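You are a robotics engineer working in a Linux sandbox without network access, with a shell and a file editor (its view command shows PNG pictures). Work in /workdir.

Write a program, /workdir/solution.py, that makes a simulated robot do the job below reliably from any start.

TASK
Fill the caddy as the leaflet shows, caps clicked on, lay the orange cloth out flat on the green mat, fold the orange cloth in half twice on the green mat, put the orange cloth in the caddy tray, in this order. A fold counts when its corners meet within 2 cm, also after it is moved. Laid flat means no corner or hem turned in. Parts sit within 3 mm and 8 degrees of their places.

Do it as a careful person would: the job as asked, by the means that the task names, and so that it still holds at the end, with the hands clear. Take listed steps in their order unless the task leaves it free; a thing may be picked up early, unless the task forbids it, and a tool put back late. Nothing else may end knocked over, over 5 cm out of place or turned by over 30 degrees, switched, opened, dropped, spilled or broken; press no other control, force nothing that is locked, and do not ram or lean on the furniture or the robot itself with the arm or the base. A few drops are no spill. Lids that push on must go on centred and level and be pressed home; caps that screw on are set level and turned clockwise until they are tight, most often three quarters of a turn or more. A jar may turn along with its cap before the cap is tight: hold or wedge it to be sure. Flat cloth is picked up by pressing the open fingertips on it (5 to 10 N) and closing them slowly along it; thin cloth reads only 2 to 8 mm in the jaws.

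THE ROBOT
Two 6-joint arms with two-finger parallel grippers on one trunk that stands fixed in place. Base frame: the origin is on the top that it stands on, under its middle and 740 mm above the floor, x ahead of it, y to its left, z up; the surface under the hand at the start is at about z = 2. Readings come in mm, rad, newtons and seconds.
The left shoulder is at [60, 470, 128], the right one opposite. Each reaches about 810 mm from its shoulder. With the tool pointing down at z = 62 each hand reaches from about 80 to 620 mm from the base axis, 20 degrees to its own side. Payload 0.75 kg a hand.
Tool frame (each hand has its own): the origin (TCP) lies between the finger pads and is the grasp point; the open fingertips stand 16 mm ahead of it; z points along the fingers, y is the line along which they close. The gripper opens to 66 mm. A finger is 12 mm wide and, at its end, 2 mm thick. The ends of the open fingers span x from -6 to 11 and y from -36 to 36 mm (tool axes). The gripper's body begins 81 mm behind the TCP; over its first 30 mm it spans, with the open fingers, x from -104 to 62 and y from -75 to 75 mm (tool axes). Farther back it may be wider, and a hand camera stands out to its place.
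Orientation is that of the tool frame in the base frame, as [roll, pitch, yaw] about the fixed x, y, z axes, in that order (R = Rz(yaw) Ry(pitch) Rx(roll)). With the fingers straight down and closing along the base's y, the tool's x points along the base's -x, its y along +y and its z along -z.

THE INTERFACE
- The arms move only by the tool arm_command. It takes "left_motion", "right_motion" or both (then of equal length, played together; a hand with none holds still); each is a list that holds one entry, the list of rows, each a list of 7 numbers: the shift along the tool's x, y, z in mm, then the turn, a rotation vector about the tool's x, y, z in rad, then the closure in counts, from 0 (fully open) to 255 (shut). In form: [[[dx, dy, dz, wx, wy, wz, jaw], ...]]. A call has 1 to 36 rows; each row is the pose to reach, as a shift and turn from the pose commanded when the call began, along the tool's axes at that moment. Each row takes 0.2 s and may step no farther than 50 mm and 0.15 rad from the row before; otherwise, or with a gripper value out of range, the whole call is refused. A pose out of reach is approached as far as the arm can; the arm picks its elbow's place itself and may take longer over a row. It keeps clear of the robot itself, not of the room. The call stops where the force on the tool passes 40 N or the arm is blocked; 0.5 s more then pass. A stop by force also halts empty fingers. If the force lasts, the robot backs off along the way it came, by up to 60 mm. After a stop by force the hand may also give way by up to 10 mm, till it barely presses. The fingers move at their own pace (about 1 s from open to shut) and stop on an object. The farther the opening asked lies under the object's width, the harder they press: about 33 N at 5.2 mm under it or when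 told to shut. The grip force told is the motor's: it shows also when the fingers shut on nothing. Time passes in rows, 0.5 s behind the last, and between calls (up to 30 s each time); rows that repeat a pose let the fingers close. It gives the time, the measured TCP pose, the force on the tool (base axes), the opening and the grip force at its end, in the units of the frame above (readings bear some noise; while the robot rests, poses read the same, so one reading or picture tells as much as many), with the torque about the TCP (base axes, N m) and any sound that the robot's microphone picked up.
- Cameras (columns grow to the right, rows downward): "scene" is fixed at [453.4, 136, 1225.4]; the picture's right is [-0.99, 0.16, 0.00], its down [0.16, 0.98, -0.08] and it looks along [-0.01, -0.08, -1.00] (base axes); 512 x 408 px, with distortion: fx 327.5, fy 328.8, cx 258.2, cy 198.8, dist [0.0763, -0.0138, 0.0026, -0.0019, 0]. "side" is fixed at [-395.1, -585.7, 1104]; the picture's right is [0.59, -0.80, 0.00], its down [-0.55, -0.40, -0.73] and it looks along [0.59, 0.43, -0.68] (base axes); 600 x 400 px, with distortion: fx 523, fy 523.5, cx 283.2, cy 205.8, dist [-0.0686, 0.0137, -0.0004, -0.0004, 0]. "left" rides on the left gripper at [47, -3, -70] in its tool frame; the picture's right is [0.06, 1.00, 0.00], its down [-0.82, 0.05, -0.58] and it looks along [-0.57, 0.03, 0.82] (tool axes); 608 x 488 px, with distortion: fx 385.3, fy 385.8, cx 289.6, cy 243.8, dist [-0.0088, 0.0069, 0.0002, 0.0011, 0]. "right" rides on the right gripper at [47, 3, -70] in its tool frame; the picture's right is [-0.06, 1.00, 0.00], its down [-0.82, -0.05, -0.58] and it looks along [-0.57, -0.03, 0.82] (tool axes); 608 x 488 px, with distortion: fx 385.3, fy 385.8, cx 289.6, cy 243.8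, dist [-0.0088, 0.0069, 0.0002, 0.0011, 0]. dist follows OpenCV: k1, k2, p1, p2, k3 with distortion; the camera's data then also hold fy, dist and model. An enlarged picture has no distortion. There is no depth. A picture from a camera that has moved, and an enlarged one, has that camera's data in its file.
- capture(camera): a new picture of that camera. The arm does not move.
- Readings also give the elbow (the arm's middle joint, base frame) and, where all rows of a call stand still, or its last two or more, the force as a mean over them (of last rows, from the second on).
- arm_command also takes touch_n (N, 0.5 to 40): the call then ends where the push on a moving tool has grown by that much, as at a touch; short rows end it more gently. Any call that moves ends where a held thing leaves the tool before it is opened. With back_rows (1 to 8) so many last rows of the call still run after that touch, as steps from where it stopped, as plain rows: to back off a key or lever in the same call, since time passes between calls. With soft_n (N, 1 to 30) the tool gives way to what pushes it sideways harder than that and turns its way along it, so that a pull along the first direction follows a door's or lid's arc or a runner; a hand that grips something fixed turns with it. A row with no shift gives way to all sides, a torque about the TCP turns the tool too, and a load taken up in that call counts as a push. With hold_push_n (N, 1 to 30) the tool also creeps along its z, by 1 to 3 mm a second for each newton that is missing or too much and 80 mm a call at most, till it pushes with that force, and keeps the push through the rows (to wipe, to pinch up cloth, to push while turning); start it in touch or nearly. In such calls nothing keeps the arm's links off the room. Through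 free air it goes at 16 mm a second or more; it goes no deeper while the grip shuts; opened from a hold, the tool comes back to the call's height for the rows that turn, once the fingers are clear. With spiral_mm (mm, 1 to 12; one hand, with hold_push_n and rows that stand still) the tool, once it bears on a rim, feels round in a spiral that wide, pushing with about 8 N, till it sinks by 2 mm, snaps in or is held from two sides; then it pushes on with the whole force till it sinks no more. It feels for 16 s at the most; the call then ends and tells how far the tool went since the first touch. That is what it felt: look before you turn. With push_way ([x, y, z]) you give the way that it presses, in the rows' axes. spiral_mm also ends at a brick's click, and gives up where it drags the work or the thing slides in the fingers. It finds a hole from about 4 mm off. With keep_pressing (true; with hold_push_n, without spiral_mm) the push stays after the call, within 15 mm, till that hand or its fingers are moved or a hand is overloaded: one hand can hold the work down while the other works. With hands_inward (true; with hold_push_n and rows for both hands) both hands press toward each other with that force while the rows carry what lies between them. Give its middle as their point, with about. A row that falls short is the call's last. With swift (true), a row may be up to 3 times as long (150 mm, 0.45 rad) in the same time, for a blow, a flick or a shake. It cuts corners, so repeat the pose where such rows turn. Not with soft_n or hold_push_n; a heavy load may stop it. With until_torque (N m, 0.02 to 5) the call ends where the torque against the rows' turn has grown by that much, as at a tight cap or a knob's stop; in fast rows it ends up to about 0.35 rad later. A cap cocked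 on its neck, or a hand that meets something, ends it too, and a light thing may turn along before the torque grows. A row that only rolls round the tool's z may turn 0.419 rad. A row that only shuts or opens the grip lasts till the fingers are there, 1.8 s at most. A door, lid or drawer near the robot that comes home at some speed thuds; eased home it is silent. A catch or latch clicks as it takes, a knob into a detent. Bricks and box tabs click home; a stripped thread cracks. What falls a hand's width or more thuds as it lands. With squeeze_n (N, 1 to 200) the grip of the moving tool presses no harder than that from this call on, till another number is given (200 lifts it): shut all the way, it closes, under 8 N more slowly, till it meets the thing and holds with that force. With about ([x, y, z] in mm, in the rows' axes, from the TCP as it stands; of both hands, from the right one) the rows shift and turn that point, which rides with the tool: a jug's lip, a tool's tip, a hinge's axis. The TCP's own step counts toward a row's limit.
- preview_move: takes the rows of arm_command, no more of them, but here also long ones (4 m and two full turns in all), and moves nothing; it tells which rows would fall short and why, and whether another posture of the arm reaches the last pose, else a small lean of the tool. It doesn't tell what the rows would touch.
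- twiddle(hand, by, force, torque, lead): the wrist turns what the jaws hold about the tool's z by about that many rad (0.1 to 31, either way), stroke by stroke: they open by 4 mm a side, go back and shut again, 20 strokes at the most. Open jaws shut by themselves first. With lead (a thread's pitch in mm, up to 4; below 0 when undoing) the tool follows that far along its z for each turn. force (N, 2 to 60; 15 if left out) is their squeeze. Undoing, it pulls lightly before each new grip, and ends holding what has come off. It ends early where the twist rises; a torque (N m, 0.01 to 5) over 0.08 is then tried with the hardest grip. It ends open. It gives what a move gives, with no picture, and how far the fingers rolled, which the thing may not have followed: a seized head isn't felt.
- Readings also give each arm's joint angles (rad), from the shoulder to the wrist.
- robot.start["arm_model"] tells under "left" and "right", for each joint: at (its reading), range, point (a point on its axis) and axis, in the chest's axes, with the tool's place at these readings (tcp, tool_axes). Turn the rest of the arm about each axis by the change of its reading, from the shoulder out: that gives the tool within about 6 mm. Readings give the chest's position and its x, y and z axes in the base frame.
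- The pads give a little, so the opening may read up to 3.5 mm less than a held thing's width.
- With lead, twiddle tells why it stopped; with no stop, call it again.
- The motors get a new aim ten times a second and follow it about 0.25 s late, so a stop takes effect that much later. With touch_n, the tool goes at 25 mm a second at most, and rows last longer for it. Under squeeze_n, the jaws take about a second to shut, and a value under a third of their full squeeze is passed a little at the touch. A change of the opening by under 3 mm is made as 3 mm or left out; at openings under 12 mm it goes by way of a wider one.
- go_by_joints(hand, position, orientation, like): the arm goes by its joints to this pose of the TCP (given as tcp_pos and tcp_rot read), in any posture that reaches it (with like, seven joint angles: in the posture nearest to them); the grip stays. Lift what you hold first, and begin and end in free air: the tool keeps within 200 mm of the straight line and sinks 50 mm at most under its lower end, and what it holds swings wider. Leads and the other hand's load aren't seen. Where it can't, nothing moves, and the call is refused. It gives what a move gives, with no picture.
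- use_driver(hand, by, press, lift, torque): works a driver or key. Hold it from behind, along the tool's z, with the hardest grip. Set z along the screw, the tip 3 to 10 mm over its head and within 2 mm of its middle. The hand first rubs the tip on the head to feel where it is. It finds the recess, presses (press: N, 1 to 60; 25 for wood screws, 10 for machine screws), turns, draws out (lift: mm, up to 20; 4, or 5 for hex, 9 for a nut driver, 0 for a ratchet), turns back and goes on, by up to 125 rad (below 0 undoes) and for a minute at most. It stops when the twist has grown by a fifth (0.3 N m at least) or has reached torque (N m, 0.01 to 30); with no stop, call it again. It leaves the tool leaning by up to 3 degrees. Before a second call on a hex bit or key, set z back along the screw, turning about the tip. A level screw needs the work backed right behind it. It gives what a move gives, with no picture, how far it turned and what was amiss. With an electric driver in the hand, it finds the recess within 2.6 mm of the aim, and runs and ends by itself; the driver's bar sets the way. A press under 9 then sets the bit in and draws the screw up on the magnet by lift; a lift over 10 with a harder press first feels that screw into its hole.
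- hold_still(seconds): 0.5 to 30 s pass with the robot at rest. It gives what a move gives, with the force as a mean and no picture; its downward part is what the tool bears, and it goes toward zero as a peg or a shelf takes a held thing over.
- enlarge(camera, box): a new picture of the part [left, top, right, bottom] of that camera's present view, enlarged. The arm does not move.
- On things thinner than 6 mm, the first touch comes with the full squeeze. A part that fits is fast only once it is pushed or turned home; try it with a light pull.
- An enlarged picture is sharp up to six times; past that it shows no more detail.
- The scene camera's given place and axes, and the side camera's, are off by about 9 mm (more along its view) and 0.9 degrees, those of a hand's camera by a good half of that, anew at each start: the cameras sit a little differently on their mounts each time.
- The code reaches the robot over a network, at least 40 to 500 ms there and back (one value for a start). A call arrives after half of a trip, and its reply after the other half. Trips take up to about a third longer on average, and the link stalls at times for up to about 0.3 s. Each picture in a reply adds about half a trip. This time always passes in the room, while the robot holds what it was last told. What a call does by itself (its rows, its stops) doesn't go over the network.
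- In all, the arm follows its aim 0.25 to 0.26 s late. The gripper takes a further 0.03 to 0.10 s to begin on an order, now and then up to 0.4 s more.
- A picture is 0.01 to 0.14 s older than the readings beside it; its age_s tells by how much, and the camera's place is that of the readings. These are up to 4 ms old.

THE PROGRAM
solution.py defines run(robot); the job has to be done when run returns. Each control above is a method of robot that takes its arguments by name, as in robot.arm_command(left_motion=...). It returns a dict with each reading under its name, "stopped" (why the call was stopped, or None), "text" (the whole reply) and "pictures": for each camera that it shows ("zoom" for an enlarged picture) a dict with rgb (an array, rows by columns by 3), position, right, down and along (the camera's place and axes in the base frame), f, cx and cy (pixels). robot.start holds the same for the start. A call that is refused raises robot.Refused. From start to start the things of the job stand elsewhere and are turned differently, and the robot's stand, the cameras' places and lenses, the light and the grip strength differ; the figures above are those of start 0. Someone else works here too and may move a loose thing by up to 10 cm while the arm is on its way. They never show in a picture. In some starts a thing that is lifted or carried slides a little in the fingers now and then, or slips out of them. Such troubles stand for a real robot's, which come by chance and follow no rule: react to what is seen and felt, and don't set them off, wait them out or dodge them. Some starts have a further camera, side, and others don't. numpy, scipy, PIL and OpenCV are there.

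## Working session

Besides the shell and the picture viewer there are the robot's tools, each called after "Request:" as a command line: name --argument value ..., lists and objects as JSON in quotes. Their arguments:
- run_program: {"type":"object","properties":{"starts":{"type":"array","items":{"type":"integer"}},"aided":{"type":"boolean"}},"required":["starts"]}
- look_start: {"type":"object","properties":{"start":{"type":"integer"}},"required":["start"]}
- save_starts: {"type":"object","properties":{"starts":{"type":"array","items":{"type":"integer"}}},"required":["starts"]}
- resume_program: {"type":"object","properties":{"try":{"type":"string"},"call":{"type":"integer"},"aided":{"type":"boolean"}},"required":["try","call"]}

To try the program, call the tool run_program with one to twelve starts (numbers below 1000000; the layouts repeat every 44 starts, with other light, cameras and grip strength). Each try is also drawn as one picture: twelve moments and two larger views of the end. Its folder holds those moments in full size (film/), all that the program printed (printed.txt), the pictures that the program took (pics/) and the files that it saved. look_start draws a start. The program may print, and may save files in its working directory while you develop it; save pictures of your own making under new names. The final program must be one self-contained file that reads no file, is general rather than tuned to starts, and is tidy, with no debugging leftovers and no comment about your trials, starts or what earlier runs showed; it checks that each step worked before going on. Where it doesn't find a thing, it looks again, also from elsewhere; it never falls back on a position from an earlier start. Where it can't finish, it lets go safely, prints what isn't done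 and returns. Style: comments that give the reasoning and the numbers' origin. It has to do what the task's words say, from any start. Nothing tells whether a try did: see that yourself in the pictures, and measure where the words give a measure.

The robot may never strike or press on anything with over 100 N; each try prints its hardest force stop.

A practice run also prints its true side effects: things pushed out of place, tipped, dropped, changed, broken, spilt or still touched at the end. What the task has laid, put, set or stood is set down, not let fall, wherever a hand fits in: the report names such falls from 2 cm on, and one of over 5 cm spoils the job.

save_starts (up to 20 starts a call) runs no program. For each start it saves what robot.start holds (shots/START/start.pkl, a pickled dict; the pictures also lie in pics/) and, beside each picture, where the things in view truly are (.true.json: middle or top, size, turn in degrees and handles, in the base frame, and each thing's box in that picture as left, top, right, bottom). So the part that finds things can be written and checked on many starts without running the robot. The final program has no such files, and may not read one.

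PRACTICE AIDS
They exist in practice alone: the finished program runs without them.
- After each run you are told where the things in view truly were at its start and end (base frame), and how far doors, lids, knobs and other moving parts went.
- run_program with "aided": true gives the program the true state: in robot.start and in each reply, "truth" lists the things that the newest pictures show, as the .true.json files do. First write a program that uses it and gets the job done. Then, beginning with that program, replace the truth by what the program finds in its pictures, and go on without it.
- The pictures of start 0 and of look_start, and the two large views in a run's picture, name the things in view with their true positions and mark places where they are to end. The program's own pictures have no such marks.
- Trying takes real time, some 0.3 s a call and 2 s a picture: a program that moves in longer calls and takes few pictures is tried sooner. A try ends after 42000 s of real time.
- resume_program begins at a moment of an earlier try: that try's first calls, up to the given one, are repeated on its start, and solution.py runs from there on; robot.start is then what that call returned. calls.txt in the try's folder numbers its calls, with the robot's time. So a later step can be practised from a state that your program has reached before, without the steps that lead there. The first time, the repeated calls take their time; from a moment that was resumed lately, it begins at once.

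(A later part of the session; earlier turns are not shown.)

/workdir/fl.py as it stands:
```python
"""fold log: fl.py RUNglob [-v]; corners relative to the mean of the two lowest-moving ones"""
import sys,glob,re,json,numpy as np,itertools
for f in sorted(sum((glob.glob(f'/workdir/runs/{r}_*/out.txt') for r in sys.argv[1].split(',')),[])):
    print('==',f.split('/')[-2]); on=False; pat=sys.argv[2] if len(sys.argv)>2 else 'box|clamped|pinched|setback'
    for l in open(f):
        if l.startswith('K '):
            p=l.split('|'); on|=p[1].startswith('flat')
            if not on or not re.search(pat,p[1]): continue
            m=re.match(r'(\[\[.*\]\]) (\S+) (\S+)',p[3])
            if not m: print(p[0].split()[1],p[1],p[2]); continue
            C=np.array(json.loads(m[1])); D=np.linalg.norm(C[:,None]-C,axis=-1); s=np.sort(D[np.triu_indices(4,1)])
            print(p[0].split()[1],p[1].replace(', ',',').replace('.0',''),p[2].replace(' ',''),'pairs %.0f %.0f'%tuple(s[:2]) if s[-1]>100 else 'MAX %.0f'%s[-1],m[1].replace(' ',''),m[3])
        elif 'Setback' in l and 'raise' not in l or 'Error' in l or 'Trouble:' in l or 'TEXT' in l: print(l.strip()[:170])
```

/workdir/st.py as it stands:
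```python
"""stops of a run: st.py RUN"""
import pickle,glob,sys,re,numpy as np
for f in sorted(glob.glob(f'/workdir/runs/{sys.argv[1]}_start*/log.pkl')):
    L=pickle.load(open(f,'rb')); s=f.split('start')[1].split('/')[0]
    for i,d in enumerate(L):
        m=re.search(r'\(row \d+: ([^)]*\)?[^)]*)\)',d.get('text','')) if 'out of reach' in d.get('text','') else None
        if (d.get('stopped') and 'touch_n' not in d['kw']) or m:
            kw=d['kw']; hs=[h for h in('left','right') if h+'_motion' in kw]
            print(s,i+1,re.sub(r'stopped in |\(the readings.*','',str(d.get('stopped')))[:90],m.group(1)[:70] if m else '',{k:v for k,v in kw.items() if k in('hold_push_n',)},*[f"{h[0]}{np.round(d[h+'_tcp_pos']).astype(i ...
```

Request:
run_program --starts '[1,2,3,9,10,14,22,23,26,33,35,38]' --aided true

```text
start 1: the program ran to its end; ended at 319 s after 224 calls; force stops 0; side effects: none; picture: runs/055_start1/film.png
truly, at the start (base frame, mm): screen spray middle [573.0, 208.0, 45.0], turned 158.0 degrees; putty pot middle [521.0, 387.0, 22.0], turned 178.0 degrees; red dust brush middle [519.0, 222.0, 39.0], turned -114.0 degrees; yellow swab tube middle [658.0, 302.0, 35.0], turned -37.0 degrees; teal spray cap middle [674.0, 208.0, 13.0], turned -160.0 degrees; purple pot cap middle [593.0, 134.0, 5.0], turned -78.0 degrees; black tube cap middle [538.0, 263.0, 7.0], turned -82.0 degrees; orange cloth middle [294.0, -382.0, 20.0], its own corners [[275.0, -410.0, 1.0], [361.0, -463.0, 1.0], [296.0, -453.0, 14.0], [293.0, -292.0, 1.0]], 20% lying open; green mat top [374.0, -40.0, 2.0], turned -90.0 degrees; caddy tray top [306.0, 280.0, 4.0], turned -90.0 degrees; test charger middle [345.0, 795.0, 19.0], turned -90.0 degrees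; yellow mended phone middle [467.0, 755.0, 77.0], turned -90.0 degrees; green mended phone middle [467.0, 675.0, 77.0], turned -90.0 degrees; blue mended phone middle [467.0, 835.0, 77.0], turned -90.0 degrees; charging lead plug middle [324.0, 602.0, 4.0], turned 0.0 degrees; charging lead plug middle [282.0, 602.0, 4.0], turned 0.0 degrees
truly, at the end (base frame, mm): screen spray middle [573.0, 208.0, 45.0], turned 158.0 degrees; putty pot middle [521.0, 387.0, 22.0], turned 178.0 degrees; red dust brush middle [519.0, 222.0, 39.0], turned -114.0 degrees; yellow swab tube middle [658.0, 302.0, 35.0], turned -37.0 degrees; teal spray cap middle [674.0, 208.0, 13.0], turned -160.0 degrees; purple pot cap middle [593.0, 134.0, 5.0], turned -78.0 degrees; black tube cap middle [538.0, 263.0, 7.0], turned -82.0 degrees; orange cloth middle [316.0, 302.0, 10.0], its own corners [[284.0, 219.0, 10.0], [276.0, 217.0, 14.0], [275.0, 212.0, 5.0], [259.0, 280.0, 21.0]], 25% lying open; green mat top [374.0, -40.0, 2.0], turned -90.0 degrees; caddy tray top [304.0, 283.0, 4.0], turned -91.0 degrees; white charging lead middle [225.0, 494.0, 2.0]; white charging lead middle [303.0, 494.0, 2.0]; care caddy middle [335.0, 283.0, 12.0], turned -91.0 degrees; charging lead plug middle [204.0, 602.0, 4.0], turned 0.0 degrees; white charging lead middle [381.0, 494.0, 2.0]; charging lead plug middle [246.0, 602.0, 4.0], turned 0.0 degrees

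start 2: the program ran to its end; ended at 466 s after 272 calls; force stops 0; side effects: none; picture: runs/055_start2/film.png
truly, at the start (base frame, mm): screen spray middle [657.0, 304.0, 45.0], turned -129.0 degrees; putty pot middle [499.0, 484.0, 22.0], turned -152.0 degrees; red dust brush middle [663.0, 216.0, 39.0], turned -74.0 degrees; yellow swab tube middle [504.0, 308.0, 35.0], turned -109.0 degrees; teal spray cap middle [672.0, 74.0, 13.0], turned -77.0 degrees; purple pot cap middle [609.0, 366.0, 5.0], turned -14.0 degrees; black tube cap middle [547.0, 377.0, 7.0], turned -16.0 degrees; orange cloth middle [294.0, -376.0, 21.0], its own corners [[261.0, -414.0, 1.0], [331.0, -473.0, 1.0], [273.0, -443.0, 45.0], [328.0, -278.0, 1.0]], 22% lying open; green mat top [374.0, -40.0, 2.0], turned -90.0 degrees; caddy tray top [306.0, 280.0, 4.0], turned -90.0 degrees; yellow mended phone middle [467.0, 755.0, 77.0], turned -90.0 degrees; green mended phone middle [467.0, 675.0, 77.0], turned -90.0 degrees; test charger middle [345.0, 795.0, 19.0], turned -90.0 degrees; blue mended phone middle [467.0, 835.0, 77.0], turned -90.0 degrees; black mended phone middle [467.0, 595.0, 77.0], turned -90.0 degrees; charging lead plug middle [324.0, 602.0, 4.0], turned 0.0 degrees
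truly, at the end (base frame, mm): screen spray middle [657.0, 304.0, 45.0], turned -129.0 degrees; putty pot middle [499.0, 484.0, 22.0], turned -152.0 degrees; red dust brush middle [663.0, 216.0, 39.0], turned -74.0 degrees; yellow swab tube middle [504.0, 308.0, 35.0], turned -109.0 degrees; teal spray cap middle [672.0, 74.0, 13.0], turned -77.0 degrees; purple pot cap middle [609.0, 366.0, 5.0], turned -14.0 degrees; black tube cap middle [547.0, 377.0, 7.0], turned -16.0 degrees; orange cloth middle [392.0, -106.0, 8.0], its own corners [[478.0, -280.0, 1.0], [286.0, -130.0, 16.0], [424.0, 76.0, 21.0], [294.0, -130.0, 3.0]], 41% lying open; green mat top [374.0, -40.0, 2.0], turned -90.0 degrees; caddy tray top [306.0, 280.0, 4.0], turned -90.0 degrees; care caddy middle [337.0, 280.0, 12.0], turned -90.0 degrees

start 3: the program ran to its end; ended at 367 s after 215 calls; force stops 0; side effects: none; picture: runs/055_start3/film.png
truly, at the start (base frame, mm): screen spray middle [657.0, 239.0, 45.0], turned -93.0 degrees; putty pot middle [585.0, 358.0, 22.0], turned 84.0 degrees; red dust brush middle [504.0, 371.0, 39.0], turned -60.0 degrees; yellow swab tube middle [523.0, 313.0, 35.0], turned -42.0 degrees; teal spray cap middle [686.0, 397.0, 13.0], turned -120.0 degrees; purple pot cap middle [633.0, 92.0, 5.0], turned -174.0 degrees; black tube cap middle [713.0, 249.0, 7.0], turned 69.0 degrees; orange cloth middle [344.0, -389.0, 18.0], its own corners [[312.0, -400.0, 1.0], [357.0, -495.0, 4.0], [304.0, -448.0, 12.0], [396.0, -293.0, 1.0]], 24% lying open; green mat top [374.0, -40.0, 2.0], turned -90.0 degrees; caddy tray top [306.0, 280.0, 4.0], turned -90.0 degrees; test charger middle [345.0, 795.0, 19.0], turned -90.0 degrees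; yellow mended phone middle [467.0, 755.0, 77.0], turned -90.0 degrees; blue mended phone middle [467.0, 835.0, 77.0], turned -90.0 degrees; green mended phone middle [467.0, 675.0, 77.0], turned -90.0 degrees; charging lead plug middle [282.0, 602.0, 4.0], turned 0.0 degrees; charging lead plug middle [324.0, 602.0, 4.0], turned 0.0 degrees
truly, at the end (base frame, mm): screen spray middle [657.0, 239.0, 45.0], turned -93.0 degrees; putty pot middle [585.0, 358.0, 22.0], turned 84.0 degrees; red dust brush middle [504.0, 371.0, 39.0], turned -60.0 degrees; yellow swab tube middle [523.0, 313.0, 35.0], turned -42.0 degrees; teal spray cap middle [686.0, 397.0, 13.0], turned -120.0 degrees; purple pot cap middle [633.0, 92.0, 5.0], turned -174.0 degrees; black tube cap middle [713.0, 249.0, 7.0], turned 69.0 degrees; orange cloth middle [310.0, 284.0, 8.0], its own corners [[270.0, 200.0, 7.0], [275.0, 198.0, 6.0], [273.0, 200.0, 5.0], [263.0, 210.0, 9.0]], 25% lying open; green mat top [374.0, -40.0, 2.0], turned -90.0 degrees; caddy tray top [306.0, 280.0, 4.0], turned -90.0 degrees; white charging lead middle [225.0, 494.0, 2.0]; white charging lead middle [303.0, 494.0, 2.0]; care caddy middle [337.0, 280.0, 12.0], turned -90.0 degrees; charging lead plug middle [204.0, 602.0, 4.0], turned 0.0 degrees; white charging lead middle [381.0, 494.0, 2.0]; charging lead plug middle [246.0, 602.0, 4.0], turned 0.0 degrees

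start 9: the program ran to its end; ended at 311 s after 216 calls; force stops 0; side effects: none; picture: runs/055_start9/film.png
truly, at the start (base frame, mm): screen spray middle [560.0, 211.0, 45.0], turned -65.0 degrees; putty pot middle [559.0, 459.0, 22.0], turned -73.0 degrees; red dust brush middle [542.0, 346.0, 39.0], turned -116.0 degrees; yellow swab tube middle [657.0, 203.0, 35.0], turned 74.0 degrees; teal spray cap middle [474.0, 450.0, 13.0], turned -63.0 degrees; purple pot cap middle [633.0, 7.0, 5.0], turned -84.0 degrees; black tube cap middle [635.0, 327.0, 7.0], turned 54.0 degrees; orange cloth middle [354.0, -392.0, 23.0], its own corners [[329.0, -436.0, 1.0], [405.0, -491.0, 1.0], [346.0, -469.0, 20.0], [328.0, -303.0, 1.0]], 21% lying open; green mat top [374.0, -40.0, 2.0], turned -90.0 degrees; caddy tray top [306.0, 280.0, 4.0], turned -90.0 degrees; test charger middle [345.0, 795.0, 19.0], turned -90.0 degrees; yellow mended phone middle [467.0, 755.0, 77.0], turned -90.0 degrees; green mended phone middle [467.0, 675.0, 77.0], turned -90.0 degrees; blue mended phone middle [467.0, 835.0, 77.0], turned -90.0 degrees; charging lead plug middle [282.0, 602.0, 4.0], turned 0.0 degrees; charging lead plug middle [246.0, 602.0, 4.0], turned 0.0 degrees
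truly, at the end (base frame, mm): screen spray middle [560.0, 211.0, 45.0], turned -65.0 degrees; putty pot middle [559.0, 459.0, 22.0], turned -73.0 degrees; red dust brush middle [542.0, 346.0, 39.0], turned -116.0 degrees; yellow swab tube middle [657.0, 203.0, 35.0], turned 74.0 degrees; teal spray cap middle [474.0, 450.0, 13.0], turned -63.0 degrees; purple pot cap middle [633.0, 7.0, 5.0], turned -84.0 degrees; black tube cap middle [635.0, 327.0, 7.0], turned 54.0 degrees; orange cloth middle [308.0, 283.0, 7.0], its own corners [[272.0, 199.0, 6.0], [263.0, 199.0, 6.0], [264.0, 198.0, 5.0], [265.0, 211.0, 12.0]], 26% lying open; green mat top [374.0, -40.0, 2.0], turned -90.0 degrees; caddy tray top [306.0, 280.0, 4.0], turned -90.0 degrees; white charging lead middle [225.0, 494.0, 2.0]; white charging lead middle [303.0, 494.0, 2.0]; care caddy middle [337.0, 280.0, 12.0], turned -90.0 degrees; charging lead plug middle [204.0, 602.0, 4.0], turned 0.0 degrees; white charging lead middle [381.0, 494.0, 2.0]; charging lead plug middle [246.0, 602.0, 4.0], turned 0.0 degrees

start 10: the program ran to its end; ended at 405 s after 247 calls; force stops 0; side effects: none; picture: runs/055_start10/film.png
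truly, at the start (base frame, mm): screen spray middle [661.0, 253.0, 45.0], turned -46.0 degrees; putty pot middle [625.0, -15.0, 22.0], turned 48.0 degrees; red dust brush middle [581.0, 103.0, 39.0], turned -122.0 degrees; yellow swab tube middle [577.0, 416.0, 35.0], turned 78.0 degrees; teal spray cap middle [543.0, 273.0, 13.0], turned -173.0 degrees; purple pot cap middle [538.0, 167.0, 5.0], turned 30.0 degrees; black tube cap middle [475.0, 413.0, 7.0], turned -12.0 degrees; orange cloth middle [324.0, -454.0, 23.0], its own corners [[289.0, -455.0, 1.0], [329.0, -543.0, 1.0], [270.0, -472.0, 40.0], [378.0, -355.0, 2.0]], 19% lying open; green mat top [374.0, -90.0, 2.0], turned -90.0 degrees; caddy tray top [306.0, 230.0, 4.0], turned -90.0 degrees; test charger middle [345.0, 745.0, 19.0], turned -90.0 degrees; yellow mended phone middle [467.0, 705.0, 77.0], turned -90.0 degrees; blue mended phone middle [467.0, 785.0, 77.0], turned -90.0 degrees; green mended phone middle [467.0, 625.0, 77.0], turned -90.0 degrees; white mended phone middle [467.0, 865.0, 77.0], turned -90.0 degrees; black mended phone middle [467.0, 545.0, 77.0], turned -90.0 degrees
truly, at the end (base frame, mm): screen spray middle [661.0, 253.0, 45.0], turned -46.0 degrees; putty pot middle [625.0, -15.0, 22.0], turned 48.0 degrees; red dust brush middle [581.0, 103.0, 39.0], turned -122.0 degrees; yellow swab tube middle [577.0, 416.0, 35.0], turned 78.0 degrees; teal spray cap middle [543.0, 273.0, 13.0], turned -173.0 degrees; purple pot cap middle [538.0, 167.0, 5.0], turned 30.0 degrees; black tube cap middle [475.0, 413.0, 7.0], turned -12.0 degrees; orange cloth middle [342.0, -17.0, 4.0], its own corners [[207.0, 127.0, 3.0], [206.0, -150.0, 5.0], [479.0, -157.0, 5.0], [476.0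, 111.0, 3.0]], 97% lying open; green mat top [374.0, -90.0, 2.0], turned -90.0 degrees; caddy tray top [306.0, 230.0, 4.0], turned -90.0 degrees; care caddy middle [337.0, 230.0, 12.0], turned -90.0 degrees; white charging lead middle [381.0, 444.0, 2.0]; white charging lead middle [303.0, 444.0, 2.0]; white charging lead middle [225.0, 444.0, 2.0]

start 14: the program ran to its end; ended at 414 s after 242 calls; force stops 0; side effects: none; picture: runs/055_start14/film.png
truly, at the start (base frame, mm): screen spray middle [506.0, 259.0, 45.0], turned -78.0 degrees; putty pot middle [670.0, 296.0, 22.0], turned 136.0 degrees; red dust brush middle [524.0, 202.0, 39.0], turned -87.0 degrees; yellow swab tube middle [524.0, 508.0, 35.0], turned 11.0 degrees; teal spray cap middle [695.0, 86.0, 13.0], turned -30.0 degrees; purple pot cap middle [565.0, 392.0, 5.0], turned 52.0 degrees; black tube cap middle [594.0, 86.0, 7.0], turned 19.0 degrees; orange cloth middle [421.0, -372.0, 23.0], its own corners [[379.0, -409.0, 1.0], [418.0, -478.0, 1.0], [376.0, -410.0, 45.0], [470.0, -321.0, 1.0]], 19% lying open; green mat top [374.0, -40.0, 2.0], turned -90.0 degrees; caddy tray top [306.0, 280.0, 4.0], turned -90.0 degrees; yellow mended phone middle [467.0, 755.0, 77.0], turned -90.0 degrees; green mended phone middle [467.0, 675.0, 77.0], turned -90.0 degrees; test charger middle [345.0, 795.0, 19.0], turned -90.0 degrees; blue mended phone middle [467.0, 835.0, 77.0], turned -90.0 degrees; black mended phone middle [467.0, 595.0, 77.0], turned -90.0 degrees; charging lead plug middle [324.0, 602.0, 4.0], turned 0.0 degrees
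truly, at the end (base frame, mm): screen spray middle [506.0, 259.0, 45.0], turned -78.0 degrees; putty pot middle [670.0, 296.0, 22.0], turned 136.0 degrees; red dust brush middle [524.0, 202.0, 39.0], turned -87.0 degrees; yellow swab tube middle [524.0, 508.0, 35.0], turned 11.0 degrees; teal spray cap middle [695.0, 86.0, 13.0], turned -30.0 degrees; purple pot cap middle [565.0, 392.0, 5.0], turned 52.0 degrees; black tube cap middle [594.0, 86.0, 7.0], turned 19.0 degrees; orange cloth middle [296.0, -70.0, 7.0], its own corners [[176.0, 53.0, 1.0], [423.0, 30.0, 10.0], [424.0, -126.0, 15.0], [224.0, -133.0, 6.0]], 69% lying open; green mat top [374.0, -40.0, 2.0], turned -90.0 degrees; caddy tray top [306.0, 280.0, 4.0], turned -90.0 degrees; care caddy middle [337.0, 280.0, 12.0], turned -90.0 degrees

start 22: the program ran to its end; ended at 426 s after 261 calls; force stops 0; side effects: none; picture: runs/055_start22/film.png
truly, at the start (base frame, mm): screen spray middle [578.0, 436.0, 45.0], turned 147.0 degrees; putty pot middle [495.0, 419.0, 22.0], turned -105.0 degrees; red dust brush middle [691.0, 193.0, 39.0], turned -90.0 degrees; yellow swab tube middle [664.0, 59.0, 35.0], turned 82.0 degrees; teal spray cap middle [680.0, 261.0, 13.0], turned -9.0 degrees; purple pot cap middle [534.0, 332.0, 5.0], turned -100.0 degrees; black tube cap middle [606.0, 118.0, 7.0], turned -120.0 degrees; orange cloth middle [316.0, -370.0, 20.0], its own corners [[283.0, -399.0, 1.0], [365.0, -457.0, 1.0], [299.0, -436.0, 21.0], [313.0, -280.0, 1.0]], 20% lying open; green mat top [374.0, -40.0, 2.0], turned -90.0 degrees; caddy tray top [306.0, 280.0, 4.0], turned -90.0 degrees; test charger middle [345.0, 795.0, 19.0], turned -90.0 degrees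; yellow mended phone middle [467.0, 755.0, 77.0], turned -90.0 degrees; green mended phone middle [467.0, 675.0, 77.0], turned -90.0 degrees; blue mended phone middle [467.0, 835.0, 77.0], turned -90.0 degrees; charging lead plug middle [324.0, 602.0, 4.0], turned 0.0 degrees; charging lead plug middle [282.0, 602.0, 4.0], turned 0.0 degrees
truly, at the end (base frame, mm): screen spray middle [578.0, 436.0, 45.0], turned 147.0 degrees; putty pot middle [495.0, 419.0, 22.0], turned -105.0 degrees; red dust brush middle [691.0, 193.0, 39.0], turned -90.0 degrees; yellow swab tube middle [664.0, 59.0, 35.0], turned 82.0 degrees; teal spray cap middle [680.0, 261.0, 13.0], turned -9.0 degrees; purple pot cap middle [534.0, 332.0, 5.0], turned -100.0 degrees; black tube cap middle [606.0, 118.0, 7.0], turned -120.0 degrees; orange cloth middle [352.0, -56.0, 3.0], its own corners [[214.0, -190.0, 4.0], [487.0, -193.0, 3.0], [488.0, 76.0, 3.0], [216.0, 87.0, 3.0]], 99% lying open; green mat top [374.0, -40.0, 2.0], turned -90.0 degrees; caddy tray top [306.0, 280.0, 4.0], turned -90.0 degrees; care caddy middle [337.0, 280.0, 12.0], turned -90.0 degrees

start 23: the program ran to its end; ended at 386 s after 269 calls; force stops 0; side effects: none; picture: runs/055_start23/film.png
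truly, at the start (base frame, mm): screen spray middle [544.0, 489.0, 45.0], turned -111.0 degrees; putty pot middle [690.0, 401.0, 22.0], turned 133.0 degrees; red dust brush middle [511.0, 373.0, 39.0], turned -84.0 degrees; yellow swab tube middle [607.0, -20.0, 35.0], turned -70.0 degrees; teal spray cap middle [603.0, 351.0, 13.0], turned -90.0 degrees; purple pot cap middle [588.0, 234.0, 5.0], turned 157.0 degrees; black tube cap middle [511.0, 289.0, 7.0], turned -73.0 degrees; orange cloth middle [412.0, -379.0, 21.0], its own corners [[368.0, -400.0, 1.0], [432.0, -487.0, 1.0], [381.0, -441.0, 26.0], [449.0, -312.0, 1.0]], 20% lying open; green mat top [374.0, -40.0, 2.0], turned -90.0 degrees; caddy tray top [306.0, 280.0, 4.0], turned -90.0 degrees; test charger middle [345.0, 795.0, 19.0], turned -90.0 degrees; yellow mended phone middle [467.0, 755.0, 77.0], turned -90.0 degrees; blue mended phone middle [467.0, 835.0, 77.0], turned -90.0 degrees; green mended phone middle [467.0, 675.0, 77.0], turned -90.0 degrees; charging lead plug middle [282.0, 602.0, 4.0], turned 0.0 degrees; charging lead plug middle [246.0, 602.0, 4.0], turned 0.0 degrees
truly, at the end (base frame, mm): screen spray middle [544.0, 489.0, 45.0], turned -111.0 degrees; putty pot middle [690.0, 401.0, 22.0], turned 133.0 degrees; red dust brush middle [511.0, 373.0, 39.0], turned -84.0 degrees; yellow swab tube middle [607.0, -20.0, 35.0], turned -70.0 degrees; teal spray cap middle [603.0, 351.0, 13.0], turned -90.0 degrees; purple pot cap middle [588.0, 234.0, 5.0], turned 157.0 degrees; black tube cap middle [511.0, 289.0, 7.0], turned -73.0 degrees; orange cloth middle [311.0, 282.0, 8.0], its own corners [[271.0, 200.0, 7.0], [269.0, 207.0, 5.0], [268.0, 212.0, 22.0], [270.0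, 199.0, 14.0]], 26% lying open; green mat top [374.0, -40.0, 2.0], turned -90.0 degrees; caddy tray top [306.0, 280.0, 4.0], turned -90.0 degrees; white charging lead middle [225.0, 494.0, 2.0]; white charging lead middle [303.0, 494.0, 2.0]; care caddy middle [337.0, 280.0, 12.0], turned -90.0 degrees; charging lead plug middle [204.0, 602.0, 4.0], turned 0.0 degrees; white charging lead middle [381.0, 494.0, 2.0]; charging lead plug middle [246.0, 602.0, 4.0], turned 0.0 degrees

start 26: the program ran to its end; ended at 418 s after 233 calls; force stops 0; side effects: none; picture: runs/055_start26/film.png
truly, at the start (base frame, mm): screen spray middle [660.0, 297.0, 45.0], turned 61.0 degrees; putty pot middle [688.0, 61.0, 22.0], turned -71.0 degrees; red dust brush middle [600.0, 271.0, 39.0], turned -101.0 degrees; yellow swab tube middle [629.0, 79.0, 35.0], turned 121.0 degrees; teal spray cap middle [524.0, 273.0, 13.0], turned -169.0 degrees; purple pot cap middle [522.0, 198.0, 5.0], turned 103.0 degrees; black tube cap middle [626.0, 201.0, 7.0], turned -59.0 degrees; orange cloth middle [350.0, -439.0, 21.0], its own corners [[340.0, -459.0, 1.0], [418.0, -509.0, 17.0], [354.0, -506.0, 21.0], [366.0, -367.0, 5.0]], 20% lying open; green mat top [374.0, -90.0, 2.0], turned -90.0 degrees; caddy tray top [306.0, 230.0, 4.0], turned -90.0 degrees; yellow mended phone middle [467.0, 705.0, 77.0], turned -90.0 degrees; blue mended phone middle [467.0, 785.0, 77.0], turned -90.0 degrees; test charger middle [345.0, 745.0, 19.0], turned -90.0 degrees; green mended phone middle [467.0, 625.0, 77.0], turned -90.0 degrees; white mended phone middle [467.0, 865.0, 77.0], turned -90.0 degrees; black mended phone middle [467.0, 545.0, 77.0], turned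 -90.0 degrees
truly, at the end (base frame, mm): screen spray middle [660.0, 297.0, 45.0], turned 61.0 degrees; putty pot middle [688.0, 61.0, 22.0], turned -71.0 degrees; red dust brush middle [600.0, 271.0, 39.0], turned -101.0 degrees; yellow swab tube middle [629.0, 79.0, 35.0], turned 121.0 degrees; teal spray cap middle [524.0, 273.0, 13.0], turned -169.0 degrees; purple pot cap middle [522.0, 198.0, 5.0], turned 103.0 degrees; black tube cap middle [626.0, 201.0, 7.0], turned -59.0 degrees; orange cloth middle [313.0, -64.0, 3.0], its own corners [[453.0, 63.0, 5.0], [445.0, -204.0, 3.0], [175.0, -193.0, 1.0], [181.0, 78.0, 13.0]], 97% lying open; green mat top [374.0, -90.0, 2.0], turned -90.0 degrees; caddy tray top [306.0, 230.0, 4.0], turned -90.0 degrees; care caddy middle [337.0, 230.0, 12.0], turned -90.0 degrees; white charging lead middle [303.0, 444.0, 2.0]; white charging lead middle [381.0, 444.0, 2.0]; white charging lead middle [225.0, 444.0, 2.0]

start 33: the program ran to its end; ended at 294 s after 198 calls; force stops 1, the hardest at 43 N; side effects: ck cloth is still touched; picture: runs/055_start33/film.png
truly, at the start (base frame, mm): screen spray middle [662.0, 202.0, 45.0], turned -75.0 degrees; putty pot middle [614.0, 20.0, 22.0], turned 114.0 degrees; red dust brush middle [595.0, 236.0, 39.0], turned -57.0 degrees; yellow swab tube middle [582.0, 329.0, 35.0], turned -79.0 degrees; teal spray cap middle [538.0, 298.0, 13.0], turned -145.0 degrees; purple pot cap middle [594.0, 176.0, 5.0], turned 117.0 degrees; black tube cap middle [510.0, 179.0, 7.0], turned -174.0 degrees; orange cloth middle [391.0, -422.0, 23.0], its own corners [[361.0, -463.0, 1.0], [447.0, -511.0, 1.0], [380.0, -492.0, 32.0], [401.0, -375.0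, 1.0]], 19% lying open; green mat top [374.0, -90.0, 2.0], turned -90.0 degrees; caddy tray top [306.0, 230.0, 4.0], turned -90.0 degrees; test charger middle [345.0, 745.0, 19.0], turned -90.0 degrees; yellow mended phone middle [467.0, 705.0, 77.0], turned -90.0 degrees; blue mended phone middle [467.0, 785.0, 77.0], turned -90.0 degrees; green mended phone middle [467.0, 625.0, 77.0], turned -90.0 degrees; white mended phone middle [467.0, 865.0, 77.0], turned -90.0 degrees; charging lead plug middle [324.0, 552.0, 4.0], turned 0.0 degrees
truly, at the end (base frame, mm): screen spray middle [662.0, 202.0, 45.0], turned -75.0 degrees; putty pot middle [614.0, 20.0, 22.0], turned 114.0 degrees; red dust brush middle [595.0, 236.0, 39.0], turned -57.0 degrees; yellow swab tube middle [582.0, 329.0, 35.0], turned -79.0 degrees; teal spray cap middle [538.0, 298.0, 13.0], turned -145.0 degrees; purple pot cap middle [594.0, 176.0, 5.0], turned 117.0 degrees; black tube cap middle [510.0, 179.0, 7.0], turned -174.0 degrees; orange cloth middle [285.0, -45.0, 97.0], its own corners [[219.0, -53.0, 112.0], [359.0, -66.0, 4.0], [363.0, -68.0, 3.0], [251.0, -2.0, 118.0]], 18% lying open; green mat top [374.0, -90.0, 2.0], turned -90.0 degrees; caddy tray top [306.0, 230.0, 4.0], turned -90.0 degrees; care caddy middle [337.0, 230.0, 12.0], turned -90.0 degrees; caddy leaflet middle [646.0, -335.0, 133.0], turned -90.0 degrees

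start 35: the program ran to its end; ended at 407 s after 281 calls; force stops 0; side effects: none; picture: runs/055_start35/film.png
truly, at the start (base frame, mm): screen spray middle [451.0, 414.0, 45.0], turned 34.0 degrees; putty pot middle [571.0, 286.0, 22.0], turned 131.0 degrees; red dust brush middle [499.0, 149.0, 39.0], turned -86.0 degrees; yellow swab tube middle [643.0, 376.0, 35.0], turned 136.0 degrees; teal spray cap middle [540.0, 384.0, 13.0], turned 49.0 degrees; purple pot cap middle [562.0, 190.0, 5.0], turned -5.0 degrees; black tube cap middle [576.0, 131.0, 7.0], turned 7.0 degrees; orange cloth middle [304.0, -434.0, 22.0], its own corners [[253.0, -460.0, 1.0], [313.0, -541.0, 1.0], [268.0, -475.0, 41.0], [351.0, -341.0, 1.0]], 21% lying open; green mat top [374.0, -90.0, 2.0], turned -90.0 degrees; caddy tray top [306.0, 230.0, 4.0], turned -90.0 degrees; yellow mended phone middle [467.0, 705.0, 77.0], turned -90.0 degrees; test charger middle [345.0, 745.0, 19.0], turned -90.0 degrees; blue mended phone middle [467.0, 785.0, 77.0], turned -90.0 degrees; green mended phone middle [467.0, 625.0, 77.0], turned -90.0 degrees; white mended phone middle [467.0, 865.0, 77.0], turned -90.0 degrees; black mended phone middle [467.0, 545.0, 77.0], turned -90.0 degrees
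truly, at the end (base frame, mm): screen spray middle [451.0, 414.0, 45.0], turned 34.0 degrees; putty pot middle [571.0, 286.0, 22.0], turned 131.0 degrees; red dust brush middle [499.0, 149.0, 39.0], turned -86.0 degrees; yellow swab tube middle [643.0, 376.0, 35.0], turned 136.0 degrees; teal spray cap middle [540.0, 384.0, 13.0], turned 49.0 degrees; purple pot cap middle [562.0, 190.0, 5.0], turned -5.0 degrees; black tube cap middle [576.0, 131.0, 7.0], turned 7.0 degrees; orange cloth middle [318.0, -60.0, 3.0], its own corners [[178.0, -185.0, 1.0], [447.0, -200.0, 3.0], [459.0, 70.0, 3.0], [189.0, 84.0, 2.0]], 97% lying open; green mat top [374.0, -90.0, 2.0], turned -90.0 degrees; caddy tray top [306.0, 230.0, 4.0], turned -90.0 degrees; care caddy middle [337.0, 230.0, 12.0], turned -90.0 degrees

start 38: the program ran to its end; ended at 483 s after 304 calls; force stops 0; side effects: none; picture: runs/055_start38/film.png
truly, at the start (base frame, mm): screen spray middle [619.0, 83.0, 45.0], turned -108.0 degrees; putty pot middle [523.0, 134.0, 22.0], turned 31.0 degrees; red dust brush middle [509.0, 207.0, 39.0], turned -100.0 degrees; yellow swab tube middle [463.0, 348.0, 35.0], turned 18.0 degrees; teal spray cap middle [685.0, 154.0, 13.0], turned -50.0 degrees; purple pot cap middle [696.0, 227.0, 5.0], turned -83.0 degrees; black tube cap middle [686.0, 109.0, 7.0], turned 69.0 degrees; orange cloth middle [315.0, -457.0, 21.0], its own corners [[271.0, -486.0, 1.0], [320.0, -558.0, 1.0], [276.0, -512.0, 46.0], [389.0, -376.0, 4.0]], 20% lying open; green mat top [374.0, -140.0, 2.0], turned -90.0 degrees; caddy tray top [306.0, 180.0, 4.0], turned -90.0 degrees; yellow mended phone middle [467.0, 655.0, 77.0], turned -90.0 degrees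; blue mended phone middle [467.0, 735.0, 77.0], turned -90.0 degrees; test charger middle [345.0, 695.0, 19.0], turned -90.0 degrees; green mended phone middle [467.0, 575.0, 77.0], turned -90.0 degrees; white mended phone middle [467.0, 815.0, 77.0], turned -90.0 degrees; black mended phone middle [467.0, 495.0, 77.0], turned -90.0 degrees
truly, at the end (base frame, mm): screen spray middle [619.0, 83.0, 45.0], turned -108.0 degrees; putty pot middle [523.0, 134.0, 22.0], turned 31.0 degrees; red dust brush middle [509.0, 207.0, 39.0], turned -100.0 degrees; yellow swab tube middle [463.0, 348.0, 35.0], turned 18.0 degrees; teal spray cap middle [685.0, 154.0, 13.0], turned -50.0 degrees; purple pot cap middle [696.0, 227.0, 5.0], turned -83.0 degrees; black tube cap middle [686.0, 109.0, 7.0], turned 69.0 degrees; orange cloth middle [220.0, -91.0, 13.0], its own corners [[349.0, -146.0, 4.0], [243.0, -103.0, 9.0], [184.0, 64.0, 8.0], [175.0, -177.0, 19.0]], 25% lying open; green mat top [374.0, -140.0, 2.0], turned -90.0 degrees; caddy tray top [306.0, 180.0, 4.0], turned -90.0 degrees; care caddy middle [337.0, 180.0, 12.0], turned -90.0 degrees; white charging lead middle [225.0, 394.0, 2.0]
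```

```bash
cd /workdir; python3 kl.py 055 all | cut -c1-700 | head -30; python3 st.py 055 | head -20
```

```text
1  #38[0.18/0.2] trailc1:2. far0.7/313Tc3:2.t347/277 apex0.6c0:11.t225/198 #95[0.96/0.97] SMOOTH #111[0.97/0.98] SMOOTH #126[0.98/0.99] SMOOTH #141[0.98/1.0] FLAT. box [284. 144.] fill 0.960 hidden 57 box [134. 138.] fill 0.914 hidden 0 box [154. 139.] fill 0.909 hidden 3 END
2  #38[0.18/0.22] trailc1:4. far0.7/231Sc3:10. !a move was stopped: stopped in r #80[0.28/0.31] trailc1:40. far1.6/263Tc3:12.t317/235 apex4.9c0:22xx.t201/181 #155[0.49/0.51] trailc1:5. !a move was stopped: stopped in r #174[0.49/0.51] trailc0:2. far8.4/284Tc2:46.t334/253 apex0.8c3:6.t217/186 #232[0.44/0.48] trailc0:4. far1.7/320Tc2:7.t347/277 apex8.6c2:96 !a hand has no room there #272[0.39/0.41] trailc0:4
3  #38[0.22/0.24] trailc1:1. far1.9/306Tc3:2.t343/261 apex0.8c0:3.t230/218 #91[0.93/0.94] SMOOTH #107[0.96/0.98] SMOOTH #125[0.97/0.98] SMOOTH #141[0.98/0.98] FLAT. box [280. 145.] fill 0.961 hidden 33 box [136. 137.] fill 0.956 hidden 0 box [149. 138.] fill 0.936 hidden 0 END
9  #38[0.17/0.21] trailc1:2x. far1.0/318Tc3:4.t338/282 apex1.2c0:11.t229/207 #100[0.94/0.95] SMOOTH #116[0.98/0.98] SMOOTH #134[0.98/0.99] FLAT. box [281. 145.] fill 0.961 hidden 58 box [139. 137.] fill 0.960 hidden 0 box [146. 138.] fill 0.961 hidden 0 END
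10  #38[0.17/0.19] trailc3:59. far3.3/257Sc1:12x !a hand has no room there #80[0.27/0.3] trailc3:46. far1.2/255Tc1:11. !a move was stopped: stopped in r #122[0.28/0.29] trailc3:54. far0.4/286Tc1:3.t332/249 apex8.0c1:102 !a hand has no room there #162[0.43/0.44] trailc2:7. far1.3/309Sc0:8.t333/279 apex1.9c3:12.t209/197 #213[0.87/0.87] SMOOTH #229[0.94/0.94] SMOOTH #247[0.96/0.97] SMOOTH
14  #38[0.16/0.19] trailc1:3. far1.0/257Sc3:20.t312/240 apex1.3c3:2 !a hand has no room there #77[0.56/0.57] trailc2:5. far0.9/290Tc0:42.t350/260 apex4.3c1:15.t209/202 #133[0.78/0.8] trailc2:10. far2.0/309Tc0:29.t308/239 apex8.6c1:34xx !a move was stopped: stopped in r #191[0.41/0.43] trailc2:11. far1.5/294Tc0:36.t342/252 apex8.6c1:55.t175/174 #242[0.67/0.69] trailc2:35
22  #38[0.16/0.2] trailc1:2. far3.1/232Tc3:19.t272/209 apex0.4c0:8.t234/207 #95[0.55/0.58] trailc1:4. far1.1/323Tc3:10.t340/279 apex0.8c0:11.t225/219 #150[0.92/0.94] SMOOTH #166[0.97/0.98] SMOOTH #183[0.97/1.0] SMOOTH #201[0.98/0.98] SMOOTH #219[0.97/0.99] P(c2:2 c1:2).t258/245 #243[0.96/0.98] SMOOTH #261[0.98/0.99] SMOOTH
23  #38[0.17/0.2] trailc1:5. far6.0/269Tc3:35. !a move was stopped: stopped in r #78[0.28/0.31] trailc0:2. far0.4/335Tc2:3.t342/285 apex1.6c3:16.t229/221 #131[0.80/0.81] P(c1:2 c0:4).t252/237 #156[0.92/0.94] SMOOTH #172[0.96/0.98] SMOOTH #187[0.98/0.97] FLAT. box [283. 144.] fill 0.959 hidden 83 box [142. 139.] fill 0.947 hidden 0 box [148. 133.] fill 0.945 hidden 0 END
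26  #38[0.19/0.2] trailc1:18. !a move was stopped: stopped in r #65[0.20/0.21] trailc2:19. far5.7/237Tc3:6x !a hand has no room there #102[0.26/0.28] trailc1:39. far1.8/226-c3:7 far1.6/231Tc3:2.t279/191 apex0.8c2:5.t199/183 #165[0.92/0.93] SMOOTH #181[0.95/0.97] SMOOTH #199[0.95/0.97] SMOOTH #215[0.97/0.98] SMOOTH #233[0.96/0.97] P(c0:3 c3:10)
33  #38[0.15/0.19] trailc1:3. far1.0/304Tc3:14.t334/264 apex2.2c0:24.t222/192 #92[0.92/0.93] SMOOTH #108[0.97/0.99] SMOOTH #122[0.96/0.97] SMOOTH #137[0.97/0.97] SMOOTH #151[0.98/1.0] FLAT. box [279. 146.] fill 0.928 hidden 76 !a move was stopped: stopped in r
35  #38[0.16/0.21] trailc1:3. far1.0/286Tc3:8.t340/246 apex1.2c0:14.t222/209 #94[0.93/0.95] SMOOTH #108[0.95/0.97] SMOOTH #124[0.95/0.98] SMOOTH #140[0.97/0.98] SMOOTH #157[0.96/0.98] P(c2:2 c3:3).t250/245 #185[0.94/0.97] SMOOTH #201[0.99/1.0] SMOOTH #219[0.97/0.99] SMOOTH #235[0.98/1.0] SMOOTH #253[0.96/1.0] P(c3:4 c0:4).t230/222 #281[0.94/0.97] SMOOTH
38  #38[0.18/0.2] trailc1:5. far2.4/302Tc3:33.t332/263 apex0.4c0:6 !a hand has no room there #75[0.46/0.46] trailc0:5. far1.0/349Tc2:2.t351/308 apex6.4c1:15.t219/213 #129[0.92/0.93] SMOOTH #146[0.95/0.96] SMOOTH #162[0.95/0.96] SMOOTH #179[0.95/0.96] SMOOTH #197[0.95/0.97] trailc0:3. far1.6/330Tc2:7.t332/281 apex5.8c1:38 !a hand has no room there #237[0.38/0.4] trailc0:3. far1.0/304Tc2:5.t339/262 apex7.8c1:15x.t211/183 #304[0.20/0.25] trailc3:17
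10 107 row 1 (left hand): the held thing left the tool; the commanded pose is now the measured on  {} r[159,-261,322]F[1,-1,-1]n1
14 183 row 2 (right hand): the held thing left the tool; the commanded pose is now the measured o  {} r[303,-122,50]F[0,1,0]n2
2 64 row 1 (left hand): the held thing left the tool; the commanded pose is now the measured on  {} r[146,-280,321]F[1,1,2]n1
2 163 row 4 (right hand): the held thing left the tool; the commanded pose is now the measured o  {} r[224,-174,91]F[-1,0,-2]n18
23 63 row 1 (right hand): the held thing left the tool; the commanded pose is now the measured o  {} r[139,-266,322]F[0,0,-1]n1
26 47 row 4 (right hand): the held thing left the tool; the commanded pose is now the measured o  {} r[378,-450,83]F[1,0,0]n24
33 191 row 5 (right hand): the force on the tool passed its limit at 43 N   {} r[224,-127,24]F[1,0,1]n6
```

```bash
cd /workdir; python3 fl.py 055 'box|over|clamped|setback' | cut -c1-220 | head -60
```

```text
== 055_start1
#165 box [284. 144.] fill 0.960 hidden 57  [1.7,65.8] pairs 4 13 [[220,-157,7],[489,-157,11],[498,-151,3],[221,-157,3]] 21.0
#184 clamped [255,-50,,74] [,245,-114,,,21]  [1.7,1.3] pairs 13 23 [[232,-147,22],[489,-157,11],[498,-151,3],[222,-138,3]] 83.0
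#192 over [[489,-33],[474,-117]] [489,-34,,21] [,470,-116,,,11]  [1.8,1.2] MAX 83 [[471,-150,19],[487,-155,11],[497,-151,3],[419,-126,18]] 55.0
#201 box [134. 138.] fill 0.914 hidden 0  [65.6,66.0] MAX 83 [[483,-148,8],[489,-154,12],[497,-151,3],[418,-127,15]] 50.0
#224 box [154. 139.] fill 0.909 hidden 3  [66.0,66.0] MAX 72 [[287,216,10],[279,214,14],[278,209,5],[263,278,21]] 33.0
== 055_start10
#107 TEXT stopped in row 1 (left hand): the held thing left the tool; the commanded pose is now the measured one
<run_path>.Trouble: dev cap
== 055_start14
#183 TEXT stopped in row 2 (right hand): the held thing left the tool; the commanded pose is now the measured one
<run_path>.Trouble: dev cap
== 055_start2
#64 TEXT stopped in row 1 (left hand): the held thing left the tool; the commanded pose is now the measured one
#163 TEXT stopped in row 4 (right hand): the held thing left the tool; the commanded pose is now the measured one
<run_path>.Trouble: dev cap
== 055_start22
<run_path>.Trouble: dev cap
== 055_start23
#63 TEXT stopped in row 1 (right hand): the held thing left the tool; the commanded pose is now the measured one
#211 box [283. 144.] fill 0.959 hidden 83  [1.8,65.8] pairs 3 6 [[487,-156,5],[486,-150,4],[215,-151,5],[218,-151,6]] 24.0
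#230 clamped [250,-49,,74] [,245,-111,,,24]  [1.8,1.8] pairs 6 20 [[486,-156,5],[485,-150,4],[241,-141,19],[228,-150,31]] 83.0
#238 over [[482,-31],[466,-120]] [480,-32,,21] [,468,-121,,,13]  [1.8,1.8] MAX 40 [[494,-151,8],[480,-151,4],[463,-146,16],[465,-151,35]] 37.0
#247 box [142. 139.] fill 0.947 hidden 0  [66.0,65.8] MAX 22 [[493,-152,3],[480,-152,3],[486,-151,21],[501,-152,9]] 21.0
#269 box [148. 133.] fill 0.945 hidden 0  [65.8,65.8] MAX 19 [[273,195,7],[271,202,5],[270,207,22],[272,194,14]] 22.0
== 055_start26
#47 TEXT stopped in row 4 (right hand): the held thing left the tool; the commanded pose is now the measured one
<run_path>.Trouble: dev cap
== 055_start3
#165 box [280. 145.] fill 0.961 hidden 33  [1.6,65.6] pairs 5 6 [[226,-157,5],[498,-148,5],[496,-153,3],[221,-158,3]] 23.0
#177 clamped [256,-51,,72] [,245,-115,,,22]  [1.6,1.9] pairs 6 11 [[237,-156,31],[498,-148,6],[496,-153,3],[228,-152,27]] 82.0
#183 over [[486,-47],[475,-124]] [487,-49,,21] [,475,-121,,,16]  [1.9,1.9] MAX 37 [[486,-156,27],[499,-151,4],[495,-153,3],[481,-154,36]] 36.0
#192 box [136. 137.] fill 0.956 hidden 0  [65.9,65.9] MAX 10 [[498,-158,4],[498,-152,4],[495,-153,3],[496,-160,9]] 29.0
#215 box [149. 138.] fill 0.936 hidden 0  [65.9,65.9] MAX 17 [[279,195,7],[284,193,6],[282,195,5],[272,205,9]] 34.0
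== 055_start33
#175 box [279. 146.] fill 0.928 hidden 76  [1.7,65.7] pairs 4 9 [[207,-154,16],[479,-160,4],[482,-163,3],[210,-150,9]] 25.0
#191 TEXT stopped in row 5 (right hand): the force on the tool passed its limit at 43 N (the readings are from after the stop); the commanded pose is now the measured one
#191 setback a move was stopped: stopped in row 5 (right hand): the force on the tool passed its limit at 43 N (the readings are from after the stop); the commanded pose is now the measured one  [1.7,2.7] pairs 5 35 [[22
<run_path>.Setback: the left hand cannot reach [ 295. -142.  314.]
== 055_start35
<run_path>.Trouble: dev cap
== 055_start38
<run_path>.Trouble: dev cap
== 055_start9
#159 box [281. 145.] fill 0.961 hidden 58  [1.9,65.8] pairs 4 5 [[213,-165,9],[487,-156,4],[491,-155,4],[214,-166,4]] 23.0
#177 clamped [247,-61,,75] [,242,-126,,,25]  [1.9,2.2] pairs 5 13 [[231,-164,39],[486,-156,4],[491,-155,4],[223,-156,33]] 85.0
#185 over [[476,-33],[463,-121]] [474,-35,,18] [,461,-121,,,11]  [1.9,2.2] MAX 40 [[467,-152,34],[487,-157,4],[489,-155,4],[463,-147,34]] 34.0
#194 box [139. 137.] fill 0.960 hidden 0  [65.8,66.0] MAX 11 [[491,-149,3],[487,-157,4],[489,-155,3],[489,-149,12]] 22.0
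#216 box [146. 138.] fill 0.961 hidden 0  [65.8,66.0] MAX 15 [[270,199,6],[261,199,6],[262,198,5],[263,211,12]] 24.0
```

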